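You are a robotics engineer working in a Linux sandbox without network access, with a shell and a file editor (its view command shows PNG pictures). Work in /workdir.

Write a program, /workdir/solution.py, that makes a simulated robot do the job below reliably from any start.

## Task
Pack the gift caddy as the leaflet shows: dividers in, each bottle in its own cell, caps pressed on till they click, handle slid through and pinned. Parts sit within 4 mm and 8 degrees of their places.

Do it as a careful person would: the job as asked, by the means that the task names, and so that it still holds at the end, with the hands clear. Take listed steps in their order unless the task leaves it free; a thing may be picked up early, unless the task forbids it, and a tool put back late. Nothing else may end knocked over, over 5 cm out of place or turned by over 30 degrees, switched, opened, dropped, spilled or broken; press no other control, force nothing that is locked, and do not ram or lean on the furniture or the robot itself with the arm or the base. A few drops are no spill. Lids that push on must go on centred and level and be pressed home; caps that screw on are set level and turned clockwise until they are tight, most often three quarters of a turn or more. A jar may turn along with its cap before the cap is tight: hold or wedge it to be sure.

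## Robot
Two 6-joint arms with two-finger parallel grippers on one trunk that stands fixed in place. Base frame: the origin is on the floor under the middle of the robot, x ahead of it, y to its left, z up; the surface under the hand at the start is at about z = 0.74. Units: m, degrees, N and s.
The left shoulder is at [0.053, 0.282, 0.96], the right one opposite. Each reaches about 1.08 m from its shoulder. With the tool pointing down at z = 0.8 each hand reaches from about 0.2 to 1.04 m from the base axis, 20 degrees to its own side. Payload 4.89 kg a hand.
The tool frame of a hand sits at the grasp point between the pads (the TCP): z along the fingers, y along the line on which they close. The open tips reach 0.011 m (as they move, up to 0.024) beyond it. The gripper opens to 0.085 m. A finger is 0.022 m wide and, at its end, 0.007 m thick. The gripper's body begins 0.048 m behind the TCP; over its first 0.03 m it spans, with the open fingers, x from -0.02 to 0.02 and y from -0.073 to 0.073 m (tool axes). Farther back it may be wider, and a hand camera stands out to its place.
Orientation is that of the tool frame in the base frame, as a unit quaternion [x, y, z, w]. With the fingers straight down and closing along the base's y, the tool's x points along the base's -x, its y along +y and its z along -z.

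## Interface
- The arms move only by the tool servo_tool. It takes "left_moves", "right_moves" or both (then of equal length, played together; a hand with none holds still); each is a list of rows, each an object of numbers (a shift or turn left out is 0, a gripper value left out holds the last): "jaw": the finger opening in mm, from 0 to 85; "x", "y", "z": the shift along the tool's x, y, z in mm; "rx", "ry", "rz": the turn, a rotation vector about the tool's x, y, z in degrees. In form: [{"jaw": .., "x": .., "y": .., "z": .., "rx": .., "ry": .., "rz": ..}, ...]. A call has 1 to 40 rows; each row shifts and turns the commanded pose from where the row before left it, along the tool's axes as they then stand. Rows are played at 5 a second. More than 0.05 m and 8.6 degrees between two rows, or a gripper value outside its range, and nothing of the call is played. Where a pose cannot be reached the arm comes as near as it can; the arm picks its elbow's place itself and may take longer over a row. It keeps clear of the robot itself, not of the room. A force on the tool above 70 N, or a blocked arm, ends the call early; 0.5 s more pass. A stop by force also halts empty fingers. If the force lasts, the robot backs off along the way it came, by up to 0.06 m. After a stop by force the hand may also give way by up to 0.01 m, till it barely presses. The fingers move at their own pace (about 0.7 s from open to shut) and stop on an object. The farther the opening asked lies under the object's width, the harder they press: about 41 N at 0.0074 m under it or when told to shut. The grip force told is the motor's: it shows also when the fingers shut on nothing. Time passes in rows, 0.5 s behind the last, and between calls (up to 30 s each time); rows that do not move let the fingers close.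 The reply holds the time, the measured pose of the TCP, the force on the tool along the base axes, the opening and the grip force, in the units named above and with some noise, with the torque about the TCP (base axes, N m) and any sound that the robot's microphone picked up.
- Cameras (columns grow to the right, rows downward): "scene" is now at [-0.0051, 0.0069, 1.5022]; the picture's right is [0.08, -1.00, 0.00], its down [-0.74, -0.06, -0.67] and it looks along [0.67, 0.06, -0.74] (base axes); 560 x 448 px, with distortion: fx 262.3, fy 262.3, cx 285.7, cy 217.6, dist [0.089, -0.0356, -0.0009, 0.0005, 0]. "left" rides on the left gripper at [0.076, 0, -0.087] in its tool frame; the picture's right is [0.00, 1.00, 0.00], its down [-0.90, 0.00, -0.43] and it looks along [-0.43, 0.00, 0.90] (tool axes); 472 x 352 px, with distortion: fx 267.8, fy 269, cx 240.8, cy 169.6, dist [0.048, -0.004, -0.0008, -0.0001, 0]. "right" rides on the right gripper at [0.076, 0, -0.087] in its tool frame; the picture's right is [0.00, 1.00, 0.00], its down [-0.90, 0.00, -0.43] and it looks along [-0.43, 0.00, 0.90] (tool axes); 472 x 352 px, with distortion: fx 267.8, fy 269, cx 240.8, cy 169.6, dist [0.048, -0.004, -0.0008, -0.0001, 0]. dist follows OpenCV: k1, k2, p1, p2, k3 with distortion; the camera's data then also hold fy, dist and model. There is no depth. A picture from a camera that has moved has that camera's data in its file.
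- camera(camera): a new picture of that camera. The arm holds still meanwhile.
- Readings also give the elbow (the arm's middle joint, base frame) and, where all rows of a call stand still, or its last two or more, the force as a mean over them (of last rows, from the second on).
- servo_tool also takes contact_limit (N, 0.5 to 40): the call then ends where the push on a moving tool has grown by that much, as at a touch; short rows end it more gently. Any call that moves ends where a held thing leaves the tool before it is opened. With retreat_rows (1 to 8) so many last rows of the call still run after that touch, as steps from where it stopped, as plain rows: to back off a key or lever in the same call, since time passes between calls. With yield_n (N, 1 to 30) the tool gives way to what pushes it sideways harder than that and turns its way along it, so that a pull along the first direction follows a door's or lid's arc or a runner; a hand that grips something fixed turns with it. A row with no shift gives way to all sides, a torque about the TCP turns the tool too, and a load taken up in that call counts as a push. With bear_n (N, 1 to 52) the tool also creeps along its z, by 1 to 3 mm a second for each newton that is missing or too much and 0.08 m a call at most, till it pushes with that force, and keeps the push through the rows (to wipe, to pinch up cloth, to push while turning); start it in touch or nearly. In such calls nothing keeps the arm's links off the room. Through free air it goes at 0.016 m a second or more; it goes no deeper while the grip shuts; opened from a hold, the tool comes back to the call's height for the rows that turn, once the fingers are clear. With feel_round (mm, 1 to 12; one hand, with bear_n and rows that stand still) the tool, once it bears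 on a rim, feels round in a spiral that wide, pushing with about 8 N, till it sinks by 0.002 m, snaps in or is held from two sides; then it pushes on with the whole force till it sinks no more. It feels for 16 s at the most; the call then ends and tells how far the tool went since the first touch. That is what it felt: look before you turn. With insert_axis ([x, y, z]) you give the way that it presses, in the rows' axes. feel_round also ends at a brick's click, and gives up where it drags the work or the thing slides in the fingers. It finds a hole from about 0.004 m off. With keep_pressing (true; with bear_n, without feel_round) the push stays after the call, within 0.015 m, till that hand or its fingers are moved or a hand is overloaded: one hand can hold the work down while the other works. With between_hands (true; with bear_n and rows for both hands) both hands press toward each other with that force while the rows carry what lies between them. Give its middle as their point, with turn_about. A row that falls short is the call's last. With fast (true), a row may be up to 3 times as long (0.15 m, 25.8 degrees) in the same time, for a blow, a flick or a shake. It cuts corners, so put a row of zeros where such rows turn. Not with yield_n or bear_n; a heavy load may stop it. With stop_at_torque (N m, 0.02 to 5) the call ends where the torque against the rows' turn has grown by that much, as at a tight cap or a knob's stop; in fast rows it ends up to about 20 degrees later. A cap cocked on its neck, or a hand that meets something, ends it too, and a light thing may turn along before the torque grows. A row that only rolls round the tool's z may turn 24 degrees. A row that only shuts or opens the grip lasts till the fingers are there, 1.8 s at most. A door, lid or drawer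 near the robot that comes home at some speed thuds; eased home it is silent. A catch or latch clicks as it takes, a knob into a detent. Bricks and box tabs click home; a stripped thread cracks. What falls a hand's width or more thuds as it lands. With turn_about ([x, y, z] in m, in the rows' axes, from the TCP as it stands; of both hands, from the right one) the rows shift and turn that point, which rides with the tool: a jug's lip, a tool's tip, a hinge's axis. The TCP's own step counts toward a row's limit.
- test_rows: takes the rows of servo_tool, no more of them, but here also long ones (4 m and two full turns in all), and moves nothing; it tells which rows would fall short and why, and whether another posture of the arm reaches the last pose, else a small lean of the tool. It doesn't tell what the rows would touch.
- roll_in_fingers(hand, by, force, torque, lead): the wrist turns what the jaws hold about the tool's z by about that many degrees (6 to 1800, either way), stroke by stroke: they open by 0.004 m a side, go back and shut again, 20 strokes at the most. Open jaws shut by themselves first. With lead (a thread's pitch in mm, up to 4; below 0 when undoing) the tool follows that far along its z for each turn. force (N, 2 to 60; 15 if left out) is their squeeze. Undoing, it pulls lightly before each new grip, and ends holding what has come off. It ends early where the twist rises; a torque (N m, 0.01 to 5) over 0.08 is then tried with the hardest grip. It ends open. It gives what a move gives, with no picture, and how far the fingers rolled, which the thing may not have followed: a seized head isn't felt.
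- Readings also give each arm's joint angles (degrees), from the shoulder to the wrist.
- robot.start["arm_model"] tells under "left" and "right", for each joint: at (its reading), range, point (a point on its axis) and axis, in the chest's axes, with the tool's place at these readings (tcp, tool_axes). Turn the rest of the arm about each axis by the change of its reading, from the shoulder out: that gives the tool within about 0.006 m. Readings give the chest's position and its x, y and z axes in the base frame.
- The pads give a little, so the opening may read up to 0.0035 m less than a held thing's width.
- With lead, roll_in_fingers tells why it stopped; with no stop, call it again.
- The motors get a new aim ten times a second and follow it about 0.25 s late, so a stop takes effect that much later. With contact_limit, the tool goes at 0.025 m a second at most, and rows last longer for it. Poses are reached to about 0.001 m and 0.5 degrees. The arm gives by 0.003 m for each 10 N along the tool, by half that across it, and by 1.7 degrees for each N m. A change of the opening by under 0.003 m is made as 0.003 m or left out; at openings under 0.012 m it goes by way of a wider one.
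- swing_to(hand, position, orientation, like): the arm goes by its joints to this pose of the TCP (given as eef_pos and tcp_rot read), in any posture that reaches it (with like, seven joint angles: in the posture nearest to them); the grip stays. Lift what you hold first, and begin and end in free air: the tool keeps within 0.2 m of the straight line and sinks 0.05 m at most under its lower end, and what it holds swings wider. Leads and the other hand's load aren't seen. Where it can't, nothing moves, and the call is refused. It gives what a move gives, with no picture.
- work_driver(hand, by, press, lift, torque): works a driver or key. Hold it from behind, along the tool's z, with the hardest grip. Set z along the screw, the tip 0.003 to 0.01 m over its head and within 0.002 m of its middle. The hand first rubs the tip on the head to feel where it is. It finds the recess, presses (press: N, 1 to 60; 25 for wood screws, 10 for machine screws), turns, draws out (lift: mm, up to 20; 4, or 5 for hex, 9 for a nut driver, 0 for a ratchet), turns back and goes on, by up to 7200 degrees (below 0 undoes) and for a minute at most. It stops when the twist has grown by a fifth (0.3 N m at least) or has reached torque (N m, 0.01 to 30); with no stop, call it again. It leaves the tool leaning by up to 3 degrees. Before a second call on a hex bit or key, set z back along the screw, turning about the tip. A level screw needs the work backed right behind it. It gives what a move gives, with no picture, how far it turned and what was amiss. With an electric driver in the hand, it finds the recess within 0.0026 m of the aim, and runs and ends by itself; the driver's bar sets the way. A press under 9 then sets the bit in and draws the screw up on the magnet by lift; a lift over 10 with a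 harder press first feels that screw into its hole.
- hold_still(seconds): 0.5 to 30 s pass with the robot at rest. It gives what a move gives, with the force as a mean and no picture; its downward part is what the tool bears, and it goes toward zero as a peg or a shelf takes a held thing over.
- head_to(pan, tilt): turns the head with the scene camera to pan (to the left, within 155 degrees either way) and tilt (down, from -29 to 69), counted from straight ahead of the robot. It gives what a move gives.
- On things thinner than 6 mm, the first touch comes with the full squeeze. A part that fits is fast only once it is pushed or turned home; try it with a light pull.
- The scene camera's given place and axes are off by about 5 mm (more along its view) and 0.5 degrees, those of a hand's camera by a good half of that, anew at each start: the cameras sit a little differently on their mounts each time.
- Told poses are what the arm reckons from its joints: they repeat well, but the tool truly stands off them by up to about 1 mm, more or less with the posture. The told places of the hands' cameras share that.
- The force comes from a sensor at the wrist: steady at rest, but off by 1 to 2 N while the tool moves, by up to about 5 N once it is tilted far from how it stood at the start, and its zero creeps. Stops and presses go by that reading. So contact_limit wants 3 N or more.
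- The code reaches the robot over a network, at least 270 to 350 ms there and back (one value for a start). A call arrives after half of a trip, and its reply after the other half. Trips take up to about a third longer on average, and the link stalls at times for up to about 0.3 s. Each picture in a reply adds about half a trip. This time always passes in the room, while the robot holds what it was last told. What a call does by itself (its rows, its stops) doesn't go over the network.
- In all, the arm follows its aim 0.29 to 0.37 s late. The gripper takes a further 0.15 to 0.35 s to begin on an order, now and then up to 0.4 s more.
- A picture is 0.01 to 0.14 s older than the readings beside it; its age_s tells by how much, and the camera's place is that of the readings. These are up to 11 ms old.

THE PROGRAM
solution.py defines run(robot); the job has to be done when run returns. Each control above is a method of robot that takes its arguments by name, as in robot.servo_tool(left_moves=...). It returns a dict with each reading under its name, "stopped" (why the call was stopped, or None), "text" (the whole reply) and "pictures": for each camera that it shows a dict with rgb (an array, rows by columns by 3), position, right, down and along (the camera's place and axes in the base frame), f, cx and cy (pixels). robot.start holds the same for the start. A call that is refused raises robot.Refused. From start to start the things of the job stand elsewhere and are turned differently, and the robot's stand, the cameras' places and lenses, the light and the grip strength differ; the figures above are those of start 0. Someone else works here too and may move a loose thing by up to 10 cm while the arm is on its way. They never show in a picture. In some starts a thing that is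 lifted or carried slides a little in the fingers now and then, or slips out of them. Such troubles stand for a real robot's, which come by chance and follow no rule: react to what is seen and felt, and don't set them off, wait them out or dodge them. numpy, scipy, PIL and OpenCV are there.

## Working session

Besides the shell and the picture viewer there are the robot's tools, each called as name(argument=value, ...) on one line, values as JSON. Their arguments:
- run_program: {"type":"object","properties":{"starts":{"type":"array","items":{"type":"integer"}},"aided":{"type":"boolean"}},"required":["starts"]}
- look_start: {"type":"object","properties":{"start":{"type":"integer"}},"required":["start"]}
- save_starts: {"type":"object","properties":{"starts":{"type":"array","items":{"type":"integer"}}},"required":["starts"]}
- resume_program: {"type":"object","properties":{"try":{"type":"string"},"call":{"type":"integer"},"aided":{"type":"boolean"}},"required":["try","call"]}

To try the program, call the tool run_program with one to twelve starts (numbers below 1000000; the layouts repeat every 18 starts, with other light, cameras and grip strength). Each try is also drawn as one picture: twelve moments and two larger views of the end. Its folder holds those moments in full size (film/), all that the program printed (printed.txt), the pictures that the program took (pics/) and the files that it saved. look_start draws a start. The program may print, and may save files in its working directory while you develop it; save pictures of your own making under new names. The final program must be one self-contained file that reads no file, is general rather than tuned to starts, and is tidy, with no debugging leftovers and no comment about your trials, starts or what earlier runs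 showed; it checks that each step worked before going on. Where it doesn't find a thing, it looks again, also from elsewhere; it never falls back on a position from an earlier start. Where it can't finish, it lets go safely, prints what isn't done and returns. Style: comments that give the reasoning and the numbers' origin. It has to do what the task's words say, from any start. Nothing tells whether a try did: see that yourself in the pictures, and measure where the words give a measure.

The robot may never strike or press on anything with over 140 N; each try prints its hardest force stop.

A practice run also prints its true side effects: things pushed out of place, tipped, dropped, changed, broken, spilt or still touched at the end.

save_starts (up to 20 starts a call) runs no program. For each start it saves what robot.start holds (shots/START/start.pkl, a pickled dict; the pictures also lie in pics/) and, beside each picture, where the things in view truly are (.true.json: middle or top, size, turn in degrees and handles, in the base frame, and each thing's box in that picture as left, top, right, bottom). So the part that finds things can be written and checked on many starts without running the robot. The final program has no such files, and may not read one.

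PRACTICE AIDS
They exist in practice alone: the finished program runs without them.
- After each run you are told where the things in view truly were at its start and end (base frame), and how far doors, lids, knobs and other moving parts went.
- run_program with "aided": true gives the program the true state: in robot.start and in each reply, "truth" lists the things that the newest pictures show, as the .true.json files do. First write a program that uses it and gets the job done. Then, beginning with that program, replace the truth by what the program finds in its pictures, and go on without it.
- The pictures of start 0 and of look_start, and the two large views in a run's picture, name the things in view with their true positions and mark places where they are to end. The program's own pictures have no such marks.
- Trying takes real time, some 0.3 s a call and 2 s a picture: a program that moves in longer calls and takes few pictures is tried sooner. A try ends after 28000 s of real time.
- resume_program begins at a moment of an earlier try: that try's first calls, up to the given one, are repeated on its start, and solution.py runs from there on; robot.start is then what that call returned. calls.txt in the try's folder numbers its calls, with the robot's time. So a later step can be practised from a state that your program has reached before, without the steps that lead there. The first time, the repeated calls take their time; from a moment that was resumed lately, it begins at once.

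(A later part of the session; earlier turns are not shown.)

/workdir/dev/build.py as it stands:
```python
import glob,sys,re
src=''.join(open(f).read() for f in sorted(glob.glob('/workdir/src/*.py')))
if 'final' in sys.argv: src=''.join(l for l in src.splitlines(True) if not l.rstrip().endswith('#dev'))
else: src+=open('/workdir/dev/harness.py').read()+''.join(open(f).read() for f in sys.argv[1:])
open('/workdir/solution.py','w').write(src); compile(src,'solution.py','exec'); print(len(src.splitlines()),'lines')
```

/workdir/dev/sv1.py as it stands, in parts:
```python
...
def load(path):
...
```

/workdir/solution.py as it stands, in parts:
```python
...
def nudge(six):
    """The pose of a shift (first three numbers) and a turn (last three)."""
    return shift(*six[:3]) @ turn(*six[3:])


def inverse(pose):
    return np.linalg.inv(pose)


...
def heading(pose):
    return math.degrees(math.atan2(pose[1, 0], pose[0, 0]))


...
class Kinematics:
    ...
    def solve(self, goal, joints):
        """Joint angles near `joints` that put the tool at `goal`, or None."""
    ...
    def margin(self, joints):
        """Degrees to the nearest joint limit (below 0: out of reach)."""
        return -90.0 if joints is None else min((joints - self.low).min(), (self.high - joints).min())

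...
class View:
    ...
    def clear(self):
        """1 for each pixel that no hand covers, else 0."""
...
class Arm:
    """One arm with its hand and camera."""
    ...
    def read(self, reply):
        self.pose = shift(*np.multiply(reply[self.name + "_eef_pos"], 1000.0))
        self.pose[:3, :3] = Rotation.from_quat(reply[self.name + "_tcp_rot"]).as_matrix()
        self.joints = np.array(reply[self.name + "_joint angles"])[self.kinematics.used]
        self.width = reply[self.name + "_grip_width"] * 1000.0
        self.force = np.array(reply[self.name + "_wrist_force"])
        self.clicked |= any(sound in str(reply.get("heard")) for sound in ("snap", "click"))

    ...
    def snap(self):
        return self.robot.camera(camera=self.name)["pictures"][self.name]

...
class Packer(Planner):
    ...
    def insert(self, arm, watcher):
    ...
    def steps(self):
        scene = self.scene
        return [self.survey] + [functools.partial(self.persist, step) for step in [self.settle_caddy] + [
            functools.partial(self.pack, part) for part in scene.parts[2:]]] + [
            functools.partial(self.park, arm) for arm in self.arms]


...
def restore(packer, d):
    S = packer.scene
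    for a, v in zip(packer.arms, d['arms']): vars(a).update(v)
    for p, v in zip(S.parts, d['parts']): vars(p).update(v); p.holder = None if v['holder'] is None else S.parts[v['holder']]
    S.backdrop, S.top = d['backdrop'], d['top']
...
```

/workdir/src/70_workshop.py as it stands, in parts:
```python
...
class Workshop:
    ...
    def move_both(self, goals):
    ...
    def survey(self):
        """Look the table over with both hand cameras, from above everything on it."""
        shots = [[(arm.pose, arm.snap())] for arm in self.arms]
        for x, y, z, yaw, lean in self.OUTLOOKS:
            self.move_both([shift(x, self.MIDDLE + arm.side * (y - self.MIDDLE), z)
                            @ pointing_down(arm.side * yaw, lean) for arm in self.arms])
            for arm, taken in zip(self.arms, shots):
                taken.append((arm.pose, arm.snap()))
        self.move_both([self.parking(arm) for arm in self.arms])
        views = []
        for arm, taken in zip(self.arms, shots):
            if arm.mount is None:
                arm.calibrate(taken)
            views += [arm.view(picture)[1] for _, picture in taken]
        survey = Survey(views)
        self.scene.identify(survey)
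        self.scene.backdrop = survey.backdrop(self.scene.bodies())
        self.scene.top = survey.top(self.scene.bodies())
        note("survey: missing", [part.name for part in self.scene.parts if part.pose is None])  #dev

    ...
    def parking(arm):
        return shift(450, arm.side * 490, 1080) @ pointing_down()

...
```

```bash
cd /workdir && python3 - <<'E'
def sub(p,a,b):
    s=open(p).read(); assert a in s,(p,a); open(p,'w').write(s.replace(a,b,1))
sub('src/70_workshop.py','''        shots = [[(arm.pose, arm.snap())] for arm in self.arms]
''','''        shots = [[(arm.pose, self.robot.start["pictures"][arm.name])] if arm.mount is None else []
                 for arm in self.arms]
''')
E
cat > dev/mock.py <<'E'
"""kinematic mock with perfect sight: checks planning only.  mock.py RUN..."""
import sys,os,glob; sys.path.insert(0,'/workdir'); os.system('python3 /workdir/dev/build.py >/dev/null')
import solution
from solution import *
V='-v' in sys.argv
solution.note=(lambda *a:print(*a)) if V else (lambda *a:LOG.append(' '.join(map(str,a))))
LOG=[]
class Robot:
    class Refused(Exception): pass
    def __init__(s,start): s.start=start; s.t=0
    def servo_tool(s,**kw):
        r=dict(stopped=None,text='',heard='snap'); n=0
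        for a in s.arms:
            T,j,w=a.pose,a.joints,a.width
            for row in kw.get(a.name+'_moves',[]):
                six_=[row.get(k,0) for k in('x','y','z','rx','ry','rz')]; m=3 if kw.get('fast') else 1
                assert np.linalg.norm(six_[:3])<=50*m and np.linalg.norm(six_[3:])<=8.6*m,row
                T=T@nudge(six_); j=a.kinematics.solve(T,j); n+=1
                assert j is not None and a.kinematics.margin(j)>-6,('reach',j)
                if 'jaw' in row: w=row['jaw'] if row['jaw'] else (a.want.width if hasattr(a,'want') else 0)
            J=np.zeros(7); J[a.kinematics.used]=j
            r.update({a.name+'_eef_pos':T[:3,3]/1000,a.name+'_tcp_rot':Rotation.from_matrix(T[:3,:3]).as_quat(),a.name+'_joint angles':J,a.name+'_grip_width':w/1000,a.name+'_wrist_force':[0,0,0]})
        s.t+=n/5+1
        return r
class M(Packer):
    def see(s,part,*a,**k): return type('F',(),dict(pose=part.pose,share=1))
    def see_where_it_lies(s,*a): return 0
    def views_of_caddy(s,*a): return []
    def see_load(s,*a): pass
    def grasp(s,arm,part,grip): arm.want=grip; super().grasp(arm,part,grip); del arm.want
    def persist(s,step): return step()
    def post_watcher(s,arm):
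        w=super().post_watcher(arm)
        if w is None: s.blind.append(arm.load.name)
        return w
Arm.look=lambda s:None
def setup(name):
    d=f'/workdir/runs/{name}'; start=pickle.load(open(d+'/log.pkl','rb'))[0][2]
    st=pickle.load(open(glob.glob(d+'/state01*')[0],'rb')); R=Robot(start); P=M(R); R.arms=P.arms; P.blind=[]
    if 'packed' in st['parts'][0]:
        st['parts']=[dict(local=p['pose'],holder=None) for p in st['parts']]
        for k in (2,3,4): st['parts'][k]=dict(local=inverse(st['parts'][1]['local'])@st['parts'][k]['local'],holder=1)
    restore(P,st); P.move_both([P.parking(a) for a in P.arms]); return P
if __name__=='__main__':
  for name in [a for a in sys.argv[1:] if a!='-v']:
    P=setup(name); t=time.time(); LOG.clear(); res='ok'; c0=P.scene.caddy.pose; ts=[]
    try:
        for n,step in list(enumerate(P.steps()))[1:]: t1=time.time(); step(); ts.append(time.time()-t1)
    except (Failed,AssertionError) as e: res=f'FAIL step {n}: {e!r}'[:120]+' | '+LOG[-1]
    c=P.scene.caddy.pose
    print(name,res,'| caddy',c0[:2,3].round(),round(heading(c0)),'->',c[:2,3].round(),round(heading(c)),'moved',[l.split()[1] for l in LOG if l.startswith('reloc')],'blind',P.blind,f'cpu {time.time()-t:.0f} ({max(ts or [0]):.0f}) sim {P.robot.t:.0f}',flush=True)
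E
python3 dev/mock.py 008_start0 008_start7 008_start11
```

```text
008_start0 ok | caddy [806. 105.] 179 -> [535. 195.] -90 moved ['caddy'] blind [] cpu 59 (16) sim 609
008_start7 ok | caddy [ 882. -168.] -11 -> [700. -60.] -15 moved ['caddy'] blind [] cpu 53 (13) sim 595
008_start11 ok | caddy [830. 193.] -90 -> [ 550. -210.] -90 moved ['caddy', 'pin'] blind [] cpu 73 (20) sim 636
```

run_program(starts=[1,2,3,4,5,6,8,9,10,12,13,14])

```text
start 1: the program ran to its end; ended at 148 s after 66 calls; force stops 0; side effects: caddy long is still touched; picture: runs/011_start1/film.png
truly, at the start (base frame, m): gift caddy middle [0.879, -0.045, 0.825], turned 167.0 degrees; long divider middle [0.7, 0.488, 0.771], turned -85.0 degrees; short divider middle [0.665, 0.485, 0.771], turned -85.0 degrees; short divider middle [0.63, 0.482, 0.771], turned -85.0 degrees; purple soy miniature middle [0.907, 0.133, 0.802], turned -71.0 degrees; red chilli oil miniature middle [0.896, -0.259, 0.802], turned 67.0 degrees; yellow sesame oil miniature middle [0.617, -0.119, 0.802], turned -125.0 degrees; blue vinegar miniature middle [0.659, 0.12, 0.802], turned -28.0 degrees; green pepper oil miniature middle [1.032, -0.142, 0.802], turned -118.0 degrees; white rice wine miniature middle [0.871, 0.207, 0.802], turned 48.0 degrees; caddy handle middle [0.915, 0.562, 0.748], turned 115.0 degrees; handle pin middle [0.55, 0.497, 0.749], turned 154.0 degrees; gift cap middle [0.699, 0.229, 0.75], turned -154.0 degrees; gift cap middle [0.734, -0.154, 0.75], turned 95.0 degrees; gift cap middle [0.718, 0.014, 0.75], turned -97.0 degrees; gift cap middle [0.76, -0.293, 0.75], turned 32.0 degrees
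truly, at the end (base frame, m): gift caddy middle [0.58, 0.196, 0.825], turned -90.0 degrees; long divider middle [0.58, 0.196, 0.87], turned 90.0 degrees; short divider middle [0.665, 0.485, 0.771], turned -85.0 degrees; short divider middle [0.63, 0.482, 0.771], turned -85.0 degrees; purple soy miniature middle [0.907, 0.133, 0.802], turned -71.0 degrees; red chilli oil miniature middle [0.896, -0.259, 0.802], turned 67.0 degrees; yellow sesame oil miniature middle [0.617, -0.119, 0.802], turned -125.0 degrees; blue vinegar miniature middle [0.774, 0.197, 0.802], turned -28.0 degrees; green pepper oil miniature middle [1.032, -0.142, 0.802], turned -118.0 degrees; white rice wine miniature middle [0.871, 0.207, 0.802], turned 48.0 degrees; caddy handle middle [0.915, 0.562, 0.748], turned 115.0 degrees; handle pin middle [0.55, 0.497, 0.749], turned 154.0 degrees; gift cap middle [0.699, 0.229, 0.75], turned -154.0 degrees; gift cap middle [0.734, -0.154, 0.75], turned 95.0 degrees; gift cap middle [0.718, 0.014, 0.75], turned -97.0 degrees; gift cap middle [0.76, -0.293, 0.75], turned 32.0 degrees
Trying again, as the left arm fell short.
EXC SystemError('holding') call 66

start 2: the program ran to its end; ended at 96 s after 40 calls; force stops 0; side effects: caddy long is still touched; picture: runs/011_start2/film.png
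truly, at the start (base frame, m): gift caddy middle [0.536, 0.078, 0.825], turned 1.0 degrees; long divider middle [0.545, 0.299, 0.771], turned -101.0 degrees; short divider middle [0.51, 0.306, 0.771], turned -101.0 degrees; short divider middle [0.476, 0.312, 0.771], turned -101.0 degrees; purple soy miniature middle [0.485, -0.034, 0.802], turned -113.0 degrees; red chilli oil miniature middle [0.681, -0.103, 0.802], turned 46.0 degrees; yellow sesame oil miniature middle [0.806, 0.1, 0.802], turned -80.0 degrees; blue vinegar miniature middle [0.672, -0.343, 0.802], turned -136.0 degrees; green pepper oil miniature middle [0.775, -0.235, 0.802], turned -79.0 degrees; white rice wine miniature middle [0.594, -0.029, 0.802], turned -63.0 degrees; caddy handle middle [0.676, 0.264, 0.748], turned 55.0 degrees; handle pin middle [0.67, 0.074, 0.749], turned 50.0 degrees; gift cap middle [0.71, -0.038, 0.75], turned -117.0 degrees; gift cap middle [0.513, -0.126, 0.75], turned 13.0 degrees; gift cap middle [0.605, -0.185, 0.75], turned -85.0 degrees; gift cap middle [0.715, -0.28, 0.75], turned -167.0 degrees
truly, at the end (base frame, m): gift caddy middle [0.534, 0.078, 0.896], turned 20.0 degrees; long divider middle [0.535, 0.079, 0.948], turned -159.0 degrees; short divider middle [0.51, 0.306, 0.771], turned -101.0 degrees; short divider middle [0.476, 0.312, 0.771], turned -101.0 degrees; purple soy miniature middle [0.485, -0.034, 0.802], turned -113.0 degrees; red chilli oil miniature middle [0.681, -0.103, 0.802], turned 46.0 degrees; yellow sesame oil miniature middle [0.806, 0.1, 0.802], turned -80.0 degrees; blue vinegar miniature middle [0.672, -0.343, 0.802], turned -136.0 degrees; green pepper oil miniature middle [0.775, -0.235, 0.802], turned -79.0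 degrees; white rice wine miniature middle [0.594, -0.029, 0.802], turned -63.0 degrees; caddy handle middle [0.676, 0.264, 0.748], turned 55.0 degrees; handle pin middle [0.67, 0.074, 0.749], turned 50.0 degrees; gift cap middle [0.71, -0.038, 0.75], turned -117.0 degrees; gift cap middle [0.513, -0.126, 0.75], turned 13.0 degrees; gift cap middle [0.605, -0.185, 0.75], turned -85.0 degrees; gift cap middle [0.715, -0.28, 0.75], turned -167.0 degrees
Trying again, as the caddy is not where it was.
EXC SystemError('holding') call 40

start 3: the program ran to its end; ended at 423 s after 228 calls; force stops 0; side effects: none; picture: runs/011_start3/film.png
truly, at the start (base frame, m): gift caddy middle [0.747, 0.221, 0.825], turned -101.0 degrees; long divider middle [0.644, 0.481, 0.771], turned -78.0 degrees; short divider middle [0.61, 0.473, 0.771], turned -78.0 degrees; short divider middle [0.575, 0.466, 0.771], turned -78.0 degrees; purple soy miniature middle [0.617, 0.18, 0.802], turned 108.0 degrees; red chilli oil miniature middle [0.716, -0.115, 0.802], turned -83.0 degrees; yellow sesame oil miniature middle [0.914, -0.117, 0.802], turned -38.0 degrees; blue vinegar miniature middle [0.644, 0.05, 0.802], turned -172.0 degrees; green pepper oil miniature middle [0.598, -0.129, 0.802], turned 124.0 degrees; white rice wine miniature middle [0.542, 0.065, 0.802], turned -82.0 degrees; caddy handle middle [0.748, 0.516, 0.748], turned -103.0 degrees; handle pin middle [0.621, 0.29, 0.749], turned -94.0 degrees; gift cap middle [0.672, -0.187, 0.75], turned 140.0 degrees; gift cap middle [0.721, -0.199, 0.75], turned 61.0 degrees; gift cap middle [0.667, -0.242, 0.75], turned -19.0 degrees; gift cap middle [0.78, -0.02, 0.75], turned -129.0 degrees
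truly, at the end (base frame, m): gift caddy middle [0.61, -0.075, 0.825], turned -105.0 degrees; long divider middle [0.61, -0.075, 0.773], turned 75.0 degrees; short divider middle [0.616, -0.052, 0.773], turned 165.0 degrees; short divider middle [0.575, 0.466, 0.771], turned -78.0 degrees; purple soy miniature middle [0.617, 0.18, 0.802], turned 108.0 degrees; red chilli oil miniature middle [0.716, -0.115, 0.802], turned -80.0 degrees; yellow sesame oil miniature middle [0.914, -0.117, 0.802], turned -38.0 degrees; blue vinegar miniature middle [0.644, 0.05, 0.802], turned -172.0 degrees; green pepper oil miniature middle [0.595, -0.21, 0.802], turned 124.0 degrees; white rice wine miniature middle [0.542, 0.065, 0.802], turned -82.0 degrees; caddy handle middle [0.748, 0.516, 0.748], turned -103.0 degrees; handle pin middle [0.621, 0.29, 0.749], turned -94.0 degrees; gift cap middle [0.672, -0.187, 0.75], turned 140.0 degrees; gift cap middle [0.721, -0.199, 0.75], turned 61.0 degrees; gift cap middle [0.667, -0.242, 0.75], turned -19.0 degrees; gift cap middle [0.78, -0.02, 0.75], turned -129.0 degrees
Trying again, as the red bottle slipped out of the fingers.
Trying again, as the short divider slipped out of the fingers.
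Trying again, as the short divider is not to be seen.
Trying again, as the short divider is not to be seen.
Trying again, as the short divider is not to be seen.
EXC Failed('gave up') call 228

start 4: the program ran to its end; ended at 202 s after 130 calls; force stops 0; side effects: none; picture: runs/011_start4/film.png
truly, at the start (base frame, m): gift caddy middle [0.718, 0.099, 0.825], turned -33.0 degrees; long divider middle [0.538, 0.318, 0.771], turned -96.0 degrees; short divider middle [0.503, 0.322, 0.771], turned -96.0 degrees; short divider middle [0.468, 0.326, 0.771], turned -96.0 degrees; purple soy miniature middle [0.62, -0.192, 0.802], turned 147.0 degrees; red chilli oil miniature middle [0.522, -0.283, 0.802], turned 54.0 degrees; yellow sesame oil miniature middle [0.512, 0.119, 0.802], turned 173.0 degrees; blue vinegar miniature middle [0.612, -0.337, 0.802], turned 177.0 degrees; green pepper oil miniature middle [0.693, -0.107, 0.802], turned 81.0 degrees; white rice wine miniature middle [0.556, -0.094, 0.802], turned 24.0 degrees; caddy handle middle [0.796, 0.435, 0.748], turned -109.0 degrees; handle pin middle [0.609, 0.241, 0.749], turned -16.0 degrees; gift cap middle [0.698, -0.318, 0.75], turned 110.0 degrees; gift cap middle [0.571, 0.004, 0.75], turned -96.0 degrees; gift cap middle [0.816, -0.18, 0.75], turned 137.0 degrees; gift cap middle [0.615, -0.103, 0.75], turned 83.0 degrees
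truly, at the end (base frame, m): gift caddy middle [0.718, 0.099, 0.825], turned -33.0 degrees; long divider middle [0.679, 0.099, 0.786], turned -130.0 degrees; short divider middle [0.503, 0.322, 0.771], turned -96.0 degrees; short divider middle [0.468, 0.326, 0.771], turned -96.0 degrees; purple soy miniature middle [0.62, -0.192, 0.802], turned 147.0 degrees; red chilli oil miniature middle [0.522, -0.283, 0.802], turned 54.0 degrees; yellow sesame oil miniature middle [0.512, 0.119, 0.802], turned 173.0 degrees; blue vinegar miniature middle [0.612, -0.337, 0.802], turned 177.0 degrees; green pepper oil miniature middle [0.693, -0.107, 0.802], turned 81.0 degrees; white rice wine miniature middle [0.556, -0.094, 0.802], turned 24.0 degrees; caddy handle middle [0.796, 0.435, 0.748], turned -109.0 degrees; handle pin middle [0.609, 0.241, 0.749], turned -16.0 degrees; gift cap middle [0.698, -0.318, 0.75], turned 110.0 degrees; gift cap middle [0.571, 0.004, 0.75], turned -96.0 degrees; gift cap middle [0.816, -0.18, 0.75], turned 137.0 degrees; gift cap middle [0.615, -0.103, 0.75], turned 83.0 degrees
Trying again, as the long divider slipped out of the fingers.
Trying again, as the long divider is not to be seen.
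Trying again, as the long divider is not to be seen.
Trying again, as the long divider is not to be seen.
EXC Failed('gave up') call 130

start 5: the program ran to its end; ended at 247 s after 105 calls; force stops 0; side effects: caddy cross0 is still touched; picture: runs/011_start5/film.png
truly, at the start (base frame, m): gift caddy middle [0.55, 0.187, 0.825], turned -160.0 degrees; long divider middle [0.568, 0.438, 0.771], turned -106.0 degrees; short divider middle [0.534, 0.448, 0.771], turned -106.0 degrees; short divider middle [0.501, 0.457, 0.771], turned -106.0 degrees; purple soy miniature middle [0.741, -0.128, 0.802], turned -129.0 degrees; red chilli oil miniature middle [0.508, -0.097, 0.802], turned -71.0 degrees; yellow sesame oil miniature middle [0.816, 0.197, 0.802], turned 105.0 degrees; blue vinegar miniature middle [0.563, -0.287, 0.802], turned -156.0 degrees; green pepper oil miniature middle [0.751, 0.027, 0.802], turned -149.0 degrees; white rice wine miniature middle [0.734, 0.208, 0.802], turned 180.0 degrees; caddy handle middle [0.726, 0.418, 0.748], turned -60.0 degrees; handle pin middle [0.446, 0.499, 0.749], turned -22.0 degrees; gift cap middle [0.478, 0.302, 0.75], turned 100.0 degrees; gift cap middle [0.589, 0.065, 0.75], turned 147.0 degrees; gift cap middle [0.499, -0.024, 0.75], turned -59.0 degrees; gift cap middle [0.75, -0.206, 0.75], turned -89.0 degrees
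truly, at the end (base frame, m): gift caddy middle [0.581, 0.178, 0.825], turned -15.0 degrees; long divider middle [0.581, 0.178, 0.773], turned 165.0 degrees; short divider middle [0.56, 0.185, 0.853], turned -105.0 degrees; short divider middle [0.501, 0.457, 0.771], turned -106.0 degrees; purple soy miniature middle [0.741, -0.128, 0.802], turned -129.0 degrees; red chilli oil miniature middle [0.508, -0.097, 0.802], turned -71.0 degrees; yellow sesame oil miniature middle [0.816, 0.197, 0.802], turned 105.0 degrees; blue vinegar miniature middle [0.563, -0.287, 0.802], turned -156.0 degrees; green pepper oil miniature middle [0.751, 0.027, 0.802], turned -149.0 degrees; white rice wine miniature middle [0.734, 0.208, 0.802], turned 180.0 degrees; caddy handle middle [0.726, 0.418, 0.748], turned -60.0 degrees; handle pin middle [0.446, 0.499, 0.749], turned -22.0 degrees; gift cap middle [0.478, 0.302, 0.75], turned 100.0 degrees; gift cap middle [0.589, 0.065, 0.75], turned 147.0 degrees; gift cap middle [0.499, -0.024, 0.75], turned -59.0 degrees; gift cap middle [0.75, -0.206, 0.75], turned -89.0 degrees
Trying again, as the short divider does not go in.
EXC SystemError('holding') call 105

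start 6: the program ran to its end; ended at 1118 s after 461 calls; force stops 0; side effects: none; picture: runs/011_start6/film.png
truly, at the start (base frame, m): gift caddy middle [0.668, 0.062, 0.825], turned -15.0 degrees; long divider middle [0.679, 0.324, 0.771], turned -95.0 degrees; short divider middle [0.644, 0.327, 0.771], turned -95.0 degrees; short divider middle [0.609, 0.33, 0.771], turned -95.0 degrees; purple soy miniature middle [0.823, -0.133, 0.802], turned 126.0 degrees; red chilli oil miniature middle [0.548, -0.168, 0.802], turned 73.0 degrees; yellow sesame oil miniature middle [0.532, 0.039, 0.802], turned 135.0 degrees; blue vinegar miniature middle [0.809, -0.063, 0.802], turned 109.0 degrees; green pepper oil miniature middle [0.458, -0.096, 0.802], turned -92.0 degrees; white rice wine miniature middle [0.48, -0.265, 0.802], turned 92.0 degrees; caddy handle middle [0.777, 0.286, 0.748], turned -80.0 degrees; handle pin middle [0.814, 0.154, 0.749], turned 86.0 degrees; gift cap middle [0.479, 0.166, 0.75], turned -26.0 degrees; gift cap middle [0.451, -0.154, 0.75], turned 76.0 degrees; gift cap middle [0.691, -0.09, 0.75], turned 122.0 degrees; gift cap middle [0.554, 0.188, 0.75], turned -87.0 degrees
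truly, at the end (base frame, m): gift caddy middle [0.668, 0.062, 0.825], turned -15.0 degrees; purple soy miniature middle [0.618, 0.053, 0.81], turned 96.0 degrees; red chilli oil miniature middle [0.663, 0.04, 0.81], turned 22.0 degrees; yellow sesame oil miniature middle [0.708, 0.029, 0.81], turned 144.0 degrees; blue vinegar miniature middle [0.628, 0.097, 0.81], turned 109.0 degrees; green pepper oil miniature middle [0.674, 0.085, 0.81], turned 73.0 degrees; white rice wine miniature middle [0.718, 0.074, 0.81], turned -117.0 degrees; caddy handle middle [0.666, 0.063, 0.891], turned -15.0 degrees; handle pin middle [0.748, 0.041, 0.903], turned -154.0 degrees; gift cap middle [0.628, 0.097, 0.865], turned -26.0 degrees; gift cap middle [0.708, 0.029, 0.865], turned 99.0 degrees; gift cap middle [0.618, 0.053, 0.865], turned 77.0 degrees; gift cap middle [0.674, 0.085, 0.865], turned 138.0 degrees; gift cap middle [0.663, 0.04, 0.865], turned -155.0 degrees; gift cap middle [0.718, 0.074, 0.865], turned 157.0 degrees; divider holder middle [0.644, 0.327, 0.75], turned -95.0 degrees
Trying again, as a cap does not click.

start 8: the program ran to its end; ended at 863 s after 369 calls; force stops 0; side effects: none; picture: runs/011_start8/film.png
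truly, at the start (base frame, m): gift caddy middle [0.606, 0.238, 0.825], turned -99.0 degrees; long divider middle [0.595, 0.45, 0.771], turned -113.0 degrees; short divider middle [0.563, 0.464, 0.771], turned -113.0 degrees; short divider middle [0.53, 0.477, 0.771], turned -113.0 degrees; purple soy miniature middle [0.712, -0.046, 0.802], turned -3.0 degrees; red chilli oil miniature middle [0.697, -0.175, 0.802], turned -115.0 degrees; yellow sesame oil miniature middle [0.787, -0.28, 0.802], turned 118.0 degrees; blue vinegar miniature middle [0.612, -0.013, 0.802], turned 43.0 degrees; green pepper oil miniature middle [0.802, 0.061, 0.802], turned 138.0 degrees; white rice wine miniature middle [0.787, 0.198, 0.802], turned -14.0 degrees; caddy handle middle [0.766, 0.425, 0.748], turned 117.0 degrees; handle pin middle [0.477, 0.169, 0.749], turned -66.0 degrees; gift cap middle [0.555, -0.251, 0.75], turned -118.0 degrees; gift cap middle [0.545, 0.079, 0.75], turned -77.0 degrees; gift cap middle [0.46, 0.061, 0.75], turned 138.0 degrees; gift cap middle [0.761, -0.181, 0.75], turned 39.0 degrees
truly, at the end (base frame, m): gift caddy middle [0.671, 0.136, 0.825], turned -45.0 degrees; long divider middle [0.671, 0.136, 0.773], turned 135.0 degrees; short divider middle [0.655, 0.152, 0.773], turned 45.0 degrees; short divider middle [0.688, 0.119, 0.773], turned 45.0 degrees; purple soy miniature middle [0.622, 0.15, 0.81], turned -63.0 degrees; red chilli oil miniature middle [0.654, 0.12, 0.81], turned 65.0 degrees; yellow sesame oil miniature middle [0.687, 0.088, 0.81], turned 88.0 degrees; blue vinegar miniature middle [0.656, 0.184, 0.81], turned 12.0 degrees; green pepper oil miniature middle [0.688, 0.152, 0.81], turned 93.0 degrees; white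 rice wine miniature middle [0.719, 0.12, 0.81], turned -76.0 degrees; caddy handle middle [0.67, 0.138, 0.891], turned -45.0 degrees; handle pin middle [0.73, 0.077, 0.903], turned -150.0 degrees; gift cap middle [0.654, 0.12, 0.865], turned -118.0 degrees; gift cap middle [0.622, 0.15, 0.865], turned -91.0 degrees; gift cap middle [0.719, 0.12, 0.865], turned 90.0 degrees; gift cap middle [0.687, 0.088, 0.865], turned 24.0 degrees

start 9: the program ran to its end; ended at 912 s after 384 calls; force stops 0; side effects: none; picture: runs/011_start9/film.png
truly, at the start (base frame, m): gift caddy middle [0.807, 0.12, 0.825], turned 76.0 degrees; long divider middle [0.593, 0.459, 0.771], turned -98.0 degrees; short divider middle [0.558, 0.464, 0.771], turned -98.0 degrees; short divider middle [0.523, 0.469, 0.771], turned -98.0 degrees; purple soy miniature middle [0.724, 0.298, 0.802], turned -3.0 degrees; red chilli oil miniature middle [0.768, -0.118, 0.802], turned 170.0 degrees; yellow sesame oil miniature middle [0.539, 0.022, 0.802], turned -159.0 degrees; blue vinegar miniature middle [0.948, -0.058, 0.802], turned 66.0 degrees; green pepper oil miniature middle [0.61, 0.184, 0.802], turned 75.0 degrees; white rice wine miniature middle [0.655, -0.205, 0.802], turned -136.0 degrees; caddy handle middle [0.786, 0.432, 0.748], turned 85.0 degrees; handle pin middle [0.681, 0.4, 0.749], turned 108.0 degrees; gift cap middle [0.573, -0.179, 0.75], turned 112.0 degrees; gift cap middle [0.692, -0.069, 0.75], turned -24.0 degrees; gift cap middle [0.596, 0.3, 0.75], turned 57.0 degrees; gift cap middle [0.543, 0.279, 0.75], turned -81.0 degrees
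truly, at the end (base frame, m): gift caddy middle [0.745, 0.059, 0.825], turned -60.0 degrees; purple soy miniature middle [0.702, 0.087, 0.81], turned 103.0 degrees; red chilli oil miniature middle [0.725, 0.047, 0.81], turned -115.0 degrees; yellow sesame oil miniature middle [0.748, 0.008, 0.81], turned 163.0 degrees; blue vinegar miniature middle [0.744, 0.111, 0.81], turned 154.0 degrees; green pepper oil miniature middle [0.764, 0.072, 0.81], turned -164.0 degrees; white rice wine miniature middle [0.788, 0.032, 0.81], turned -31.0 degrees; caddy handle middle [0.743, 0.061, 0.891], turned -60.0 degrees; handle pin middle [0.786, -0.014, 0.903], turned 121.0 degrees; gift cap middle [0.744, 0.111, 0.865], turned -102.0 degrees; gift cap middle [0.748, 0.008, 0.865], turned -130.0 degrees; gift cap middle [0.764, 0.072, 0.865], turned -49.0 degrees; gift cap middle [0.788, 0.032, 0.865], turned 39.0 degrees; gift cap middle [0.702, 0.087, 0.865], turned -56.0 degrees; gift cap middle [0.725, 0.047, 0.865], turned -123.0 degrees; divider holder middle [0.558, 0.464, 0.75], turned -98.0 degrees

start 10: the program ran to its end; ended at 297 s after 126 calls; force stops 0; side effects: caddy cross1 is still touched; picture: runs/011_start10/film.png
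truly, at the start (base frame, m): gift caddy middle [0.763, 0.052, 0.825], turned -100.0 degrees; long divider middle [0.699, 0.347, 0.771], turned -83.0 degrees; short divider middle [0.664, 0.343, 0.771], turned -83.0 degrees; short divider middle [0.629, 0.338, 0.771], turned -83.0 degrees; purple soy miniature middle [0.957, 0.071, 0.802], turned -34.0 degrees; red chilli oil miniature middle [0.721, -0.083, 0.802], turned 2.0 degrees; yellow sesame oil miniature middle [0.657, -0.194, 0.802], turned 174.0 degrees; blue vinegar miniature middle [0.57, -0.345, 0.802], turned -109.0 degrees; green pepper oil miniature middle [0.779, -0.199, 0.802], turned -176.0 degrees; white rice wine miniature middle [0.616, -0.027, 0.802], turned -157.0 degrees; caddy handle middle [0.897, 0.239, 0.748], turned -153.0 degrees; handle pin middle [0.554, 0.364, 0.749], turned -32.0 degrees; gift cap middle [0.795, -0.115, 0.75], turned 31.0 degrees; gift cap middle [0.937, -0.171, 0.75], turned 7.0 degrees; gift cap middle [0.574, -0.134, 0.75], turned 5.0 degrees; gift cap middle [0.598, 0.091, 0.75], turned 60.0 degrees
truly, at the end (base frame, m): gift caddy middle [0.725, 0.065, 0.825], turned -71.0 degrees; long divider middle [0.725, 0.065, 0.773], turned -71.0 degrees; short divider middle [0.717, 0.086, 0.773], turned 19.0 degrees; short divider middle [0.727, 0.056, 0.848], turned 15.0 degrees; purple soy miniature middle [0.957, 0.071, 0.802], turned -34.0 degrees; red chilli oil miniature middle [0.721, -0.083, 0.802], turned 2.0 degrees; yellow sesame oil miniature middle [0.657, -0.194, 0.802], turned 174.0 degrees; blue vinegar miniature middle [0.57, -0.345, 0.802], turned -109.0 degrees; green pepper oil miniature middle [0.779, -0.199, 0.802], turned -176.0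 degrees; white rice wine miniature middle [0.616, -0.027, 0.802], turned -157.0 degrees; caddy handle middle [0.897, 0.239, 0.748], turned -153.0 degrees; handle pin middle [0.554, 0.364, 0.749], turned -32.0 degrees; gift cap middle [0.795, -0.115, 0.75], turned 31.0 degrees; gift cap middle [0.937, -0.171, 0.75], turned 7.0 degrees; gift cap middle [0.574, -0.134, 0.75], turned 5.0 degrees; gift cap middle [0.598, 0.091, 0.75], turned 60.0 degrees
Trying again, as the caddy is not where it was.
EXC SystemError('holding') call 126

start 12: the program ran to its end; ended at 208 s after 86 calls; force stops 0; side effects: caddy cross1 is still touched; picture: runs/011_start12/film.png
truly, at the start (base frame, m): gift caddy middle [0.658, 0.219, 0.825], turned 140.0 degrees; long divider middle [0.566, 0.438, 0.771], turned -90.0 degrees; short divider middle [0.531, 0.438, 0.771], turned -90.0 degrees; short divider middle [0.496, 0.438, 0.771], turned -90.0 degrees; purple soy miniature middle [0.636, -0.104, 0.802], turned -139.0 degrees; red chilli oil miniature middle [0.667, 0.073, 0.802], turned -42.0 degrees; yellow sesame oil miniature middle [0.561, -0.012, 0.802], turned -55.0 degrees; blue vinegar miniature middle [0.734, -0.008, 0.802], turned 84.0 degrees; green pepper oil miniature middle [0.745, -0.112, 0.802], turned 83.0 degrees; white rice wine miniature middle [0.556, -0.195, 0.802], turned 94.0 degrees; caddy handle middle [0.691, 0.481, 0.748], turned 128.0 degrees; handle pin middle [0.444, 0.071, 0.749], turned -146.0 degrees; gift cap middle [0.658, -0.21, 0.75], turned 120.0 degrees; gift cap middle [0.84, 0.15, 0.75], turned -26.0 degrees; gift cap middle [0.541, -0.145, 0.75], turned -6.0 degrees; gift cap middle [0.504, 0.186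, 0.75], turned -59.0 degrees
truly, at the end (base frame, m): gift caddy middle [0.609, 0.209, 0.825], turned -60.0 degrees; long divider middle [0.609, 0.209, 0.773], turned -60.0 degrees; short divider middle [0.598, 0.23, 0.773], turned -150.0 degrees; short divider middle [0.622, 0.19, 0.853], turned -150.0 degrees; purple soy miniature middle [0.636, -0.104, 0.802], turned -139.0 degrees; red chilli oil miniature middle [0.667, 0.073, 0.802], turned -42.0 degrees; yellow sesame oil miniature middle [0.561, -0.012, 0.802], turned -55.0 degrees; blue vinegar miniature middle [0.734, -0.008, 0.802], turned 84.0 degrees; green pepper oil miniature middle [0.745, -0.112, 0.802], turned 83.0 degrees; white rice wine miniature middle [0.556, -0.195, 0.802], turned 94.0 degrees; caddy handle middle [0.691, 0.481, 0.748], turned 128.0 degrees; handle pin middle [0.444, 0.071, 0.749], turned -146.0 degrees; gift cap middle [0.658, -0.21, 0.75], turned 120.0 degrees; gift cap middle [0.84, 0.15, 0.75], turned -26.0 degrees; gift cap middle [0.541, -0.145, 0.75], turned -6.0 degrees; gift cap middle [0.504, 0.186, 0.75], turned -59.0 degrees
Trying again, as the right arm fell short.
EXC SystemError('holding') call 86

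start 13: the program ran to its end; ended at 630 s after 255 calls; force stops 0; side effects: caddy cap5 is still touched; picture: runs/011_start13/film.png
truly, at the start (base frame, m): gift caddy middle [0.798, 0.22, 0.825], turned -49.0 degrees; long divider middle [0.624, 0.467, 0.771], turned -91.0 degrees; short divider middle [0.589, 0.468, 0.771], turned -91.0 degrees; short divider middle [0.554, 0.468, 0.771], turned -91.0 degrees; purple soy miniature middle [0.584, -0.181, 0.802], turned 168.0 degrees; red chilli oil miniature middle [0.879, 0.066, 0.802], turned 33.0 degrees; yellow sesame oil miniature middle [0.802, 0.045, 0.802], turned 80.0 degrees; blue vinegar miniature middle [0.719, -0.237, 0.802], turned 115.0 degrees; green pepper oil miniature middle [0.635, 0.001, 0.802], turned -63.0 degrees; white rice wine miniature middle [0.642, 0.082, 0.802], turned -77.0 degrees; caddy handle middle [0.768, 0.393, 0.748], turned 158.0 degrees; handle pin middle [0.591, 0.248, 0.749], turned 121.0 degrees; gift cap middle [0.731, 0.045, 0.75], turned -91.0 degrees; gift cap middle [0.893, -0.227, 0.75], turned -24.0 degrees; gift cap middle [0.62, -0.092, 0.75], turned 152.0 degrees; gift cap middle [0.793, -0.074, 0.75], turned 169.0 degrees
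truly, at the end (base frame, m): gift caddy middle [0.715, -0.075, 0.825], turned -90.0 degrees; long divider middle [0.715, -0.075, 0.773], turned -90.0 degrees; short divider middle [0.715, -0.098, 0.773], turned 0.0 degrees; purple soy miniature middle [0.691, -0.03, 0.81], turned 63.0 degrees; red chilli oil miniature middle [0.692, -0.074, 0.81], turned -102.0 degrees; yellow sesame oil miniature middle [0.692, -0.122, 0.81], turned 5.0 degrees; blue vinegar miniature middle [0.739, -0.03, 0.81], turned 41.0 degrees; green pepper oil miniature middle [0.739, -0.076, 0.81], turned -153.0 degrees; white rice wine miniature middle [0.739, -0.12, 0.81], turned -2.0 degrees; caddy handle middle [0.768, 0.393, 0.748], turned 158.0 degrees; handle pin middle [0.591, 0.248, 0.749], turned 121.0 degrees; gift cap middle [0.731, 0.045, 0.75], turned -91.0 degrees; gift cap middle [0.893, -0.227, 0.75], turned -24.0 degrees; gift cap middle [0.62, -0.092, 0.75], turned 152.0 degrees; gift cap middle [0.82, -0.044, 0.75], turned 154.0 degrees; gift cap middle [0.711, 0.098, 0.75], turned -88.0 degrees
Trying again, as the cap cannot be brought to a better place.
Trying again, as the blue bottle is not in its place.
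EXC SystemError('holding') call 255

start 14: the program ran to its end; ended at 989 s after 447 calls; force stops 0; side effects: none; picture: runs/011_start14/film.png
truly, at the start (base frame, m): gift caddy middle [0.621, 0.186, 0.825], turned 176.0 degrees; long divider middle [0.628, 0.394, 0.771], turned -93.0 degrees; short divider middle [0.593, 0.395, 0.771], turned -93.0 degrees; short divider middle [0.558, 0.397, 0.771], turned -93.0 degrees; purple soy miniature middle [0.762, 0.088, 0.802], turned 159.0 degrees; red chilli oil miniature middle [0.781, -0.256, 0.802], turned 61.0 degrees; yellow sesame oil miniature middle [0.603, -0.043, 0.802], turned 145.0 degrees; blue vinegar miniature middle [0.837, 0.004, 0.802], turned -8.0 degrees; green pepper oil miniature middle [0.529, 0.025, 0.802], turned 21.0 degrees; white rice wine miniature middle [0.739, -0.332, 0.802], turned 39.0 degrees; caddy handle middle [0.765, 0.488, 0.748], turned 77.0 degrees; handle pin middle [0.757, 0.181, 0.749], turned 137.0 degrees; gift cap middle [0.7, 0.085, 0.75], turned 33.0 degrees; gift cap middle [0.822, -0.052, 0.75], turned -116.0 degrees; gift cap middle [0.642, -0.146, 0.75], turned 84.0 degrees; gift cap middle [0.685, -0.242, 0.75], turned -33.0 degrees
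truly, at the end (base frame, m): gift caddy middle [0.612, 0.151, 0.825], turned -120.0 degrees; short divider middle [0.624, 0.171, 0.773], turned -30.0 degrees; short divider middle [0.601, 0.131, 0.773], turned -30.0 degrees; purple soy miniature middle [0.616, 0.202, 0.81], turned -152.0 degrees; red chilli oil miniature middle [0.592, 0.163, 0.81], turned -106.0 degrees; yellow sesame oil miniature middle [0.57, 0.122, 0.81], turned 40.0 degrees; blue vinegar miniature middle [0.656, 0.18, 0.81], turned 68.0 degrees; green pepper oil miniature middle [0.632, 0.141, 0.81], turned 67.0 degrees; white rice wine miniature middle [0.61, 0.1, 0.81], turned 84.0 degrees; caddy handle middle [0.765, 0.488, 0.748], turned 77.0 degrees; handle pin middle [0.757, 0.181, 0.749], turned 137.0 degrees; gift cap middle [0.632, 0.141, 0.865], turned 145.0 degrees; gift cap middle [0.616, 0.202, 0.865], turned -87.0 degrees; gift cap middle [0.642, -0.146, 0.75], turned 84.0 degrees; gift cap middle [0.656, 0.18, 0.865], turned 45.0 degrees; gift cap middle [0.61, 0.1, 0.865], turned 166.0 degrees
Trying again, as the fingers missed the cap.
Trying again, as the cap is not in its place.
Trying again, as the cap is not where it was.
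Trying again, as the cap is not where it was.
Trying again, as the cap is not where it was.
EXC Failed('gave up') call 447
```

```bash
cd /workdir
cat > dev/lg.sh <<'E'
#!/bin/bash
# lg.sh RUN n : the n lines before each TROUBLE
grep -v "  spot\|still there" /workdir/runs/$1/log.txt | sed 's/ spread.*//; s/stopped in row/row/; s/the force on the tool changed by as much as/force/; s/  */ /g' | cut -c1-${4:-165} | grep -m${3:-1} -B$2 TROUBLE
E
chmod +x dev/lg.sh; for s in 1 12 2; do echo "--- $s"; dev/lg.sh 011_start$s 14; done
```

```text
--- 1
[51 109s] travel right [ 450. -490. 1080.] room 36 h 140 False
[52 114s] travel left [696. 527.1 869.6] room 40 h 140 False
[54 117s] fit9 rack 0.99/91 moved [ 0.2 0.1 0. 0. 0. -0. ]
[54 117s] fit10 long divider 0.84/166 moved [ 0. -0.1 0. 0. 0. -0.2]
[57 124s] grasp [-0.3 0.2 -0.5 -0.1 -0. 0. ] w 4.1 [-0.9 -0.4 0.6]
[58 125s] travel left [593. 159.1 984. ] room 18 h 190 True
[59 131s] lookout 0.57
[59 131s] travel right [333.4 196. 987.8] room 40 h 140 False
[61 136s] fit11 caddy 0.97/262 moved [-0.5 -0.7 -0.8 -0.1 -0.1 -0.2]
[62 136s] fit12 caddy 0.89/554 moved [ 0.3 1.6 -0.2 -0. 0. -0.1]
[62 136s] fit13 long divider 0.90/454 moved [-0.6 -0. 0. 0. -0. 0. ]
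[62 136s] hold vs grip [-0.3 0.1 0.3 0. 0. 0. ]
[62 136s] off [ -1. 0.1 173.7 0.1 -0.1 19.9]
[63 146s] said ['left hand out of reach, approached as far as the arm can: row 37 (row 37: the arm would meet the other arm; short by 0.004 m and 0.0 degrees)']
[63 146s] TROUBLE the left arm fell short
--- 12
[73 178s] fit24 caddy 0.95/317 moved [ 0.3 0.1 0.1 0.1 -0. -0.1]
[74 178s] fit25 caddy 0.95/571 moved [ 0.4 0.6 -0.2 -0.3 -0. -0.4]
[74 178s] fit26 short divider 0.99/139 moved [-0. -0. -0.1 -0. 0. -0. ]
[74 178s] === step 4
[74 178s] plan short divider 5.1 left
[74 178s] travel right [ 450. -490. 1080.] room 40 h 140 False
[75 184s] travel left [496.1 471.5 867.7] room 18 h 190 False
[77 188s] fit27 rack 1.00/93 moved [ 0.4 0.2 0. 0. 0. -0. ]
[77 188s] fit28 short divider 0.96/118 moved [ 0.2 -0.2 0. 0. 0. 0.2]
[80 195s] grasp [-0. -0.2 -0.6 0.2 0.3 0.2] w 4.1 [ 2.2 -0.5 0.9]
[81 197s] travel left [649.9 206.1 889.6] room 16 h 190 False
[82 202s] lookout 0.55
[82 202s] travel right [478.2 234.1 938.6] room 40 h 140 False
[83 206s] said ['right hand out of reach, approached as far as the arm can: row 12 (row 12: the arm would meet the other arm; short by 0.043 m and 2.0 degrees)']
[83 206s] TROUBLE the right arm fell short
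--- 2
[22 26s] travel left [537.5 259.5 869.6] room 40 h 140 False
[24 54s] fit1 rack 1.00/87 moved [ 0.2 -0.5 0. 0. 0. 0.1]
[24 54s] fit2 long divider 0.76/200 moved [0.2 0.5 0. 0. 0. 0.1]
[27 60s] grasp [-0.5 -0.5 0.1 -0.1 -0. 0.1] w 4.1 [-0.5 0.7 0.5]
[28 62s] travel left [499.4 64.6 983.4] room 18 h 190 False
[29 66s] lookout 0.78
[29 66s] travel right [537.2 -62.6 940.7] room 40 h 140 False
[31 70s] fit3 caddy 0.98/254 moved [-0.2 -0.1 -1.2 -0.1 0. 0.2]
[32 70s] fit4 caddy 0.93/474 moved [ 0.1 0.6 1.1 0.2 -0. -0.1]
[32 70s] fit5 long divider 0.90/410 moved [-1.1 -0.1 -0.3 -0.1 0. -0.1]
[32 70s] hold vs grip [-0.6 -0. -0. -0.1 -0. 0. ]
[32 70s] off [ -0.5 0.3 172.2 -0.1 0. 20. ]
[34 82s] stop left row 5 (left hand): force w [-0.4 0.5 -0.6]
[37 93s] fit6 caddy 0.35/88 moved [ 6.1 3.9 0.5 0.1 -0.3 2.9]
[37 93s] TROUBLE the caddy is not where it was
```

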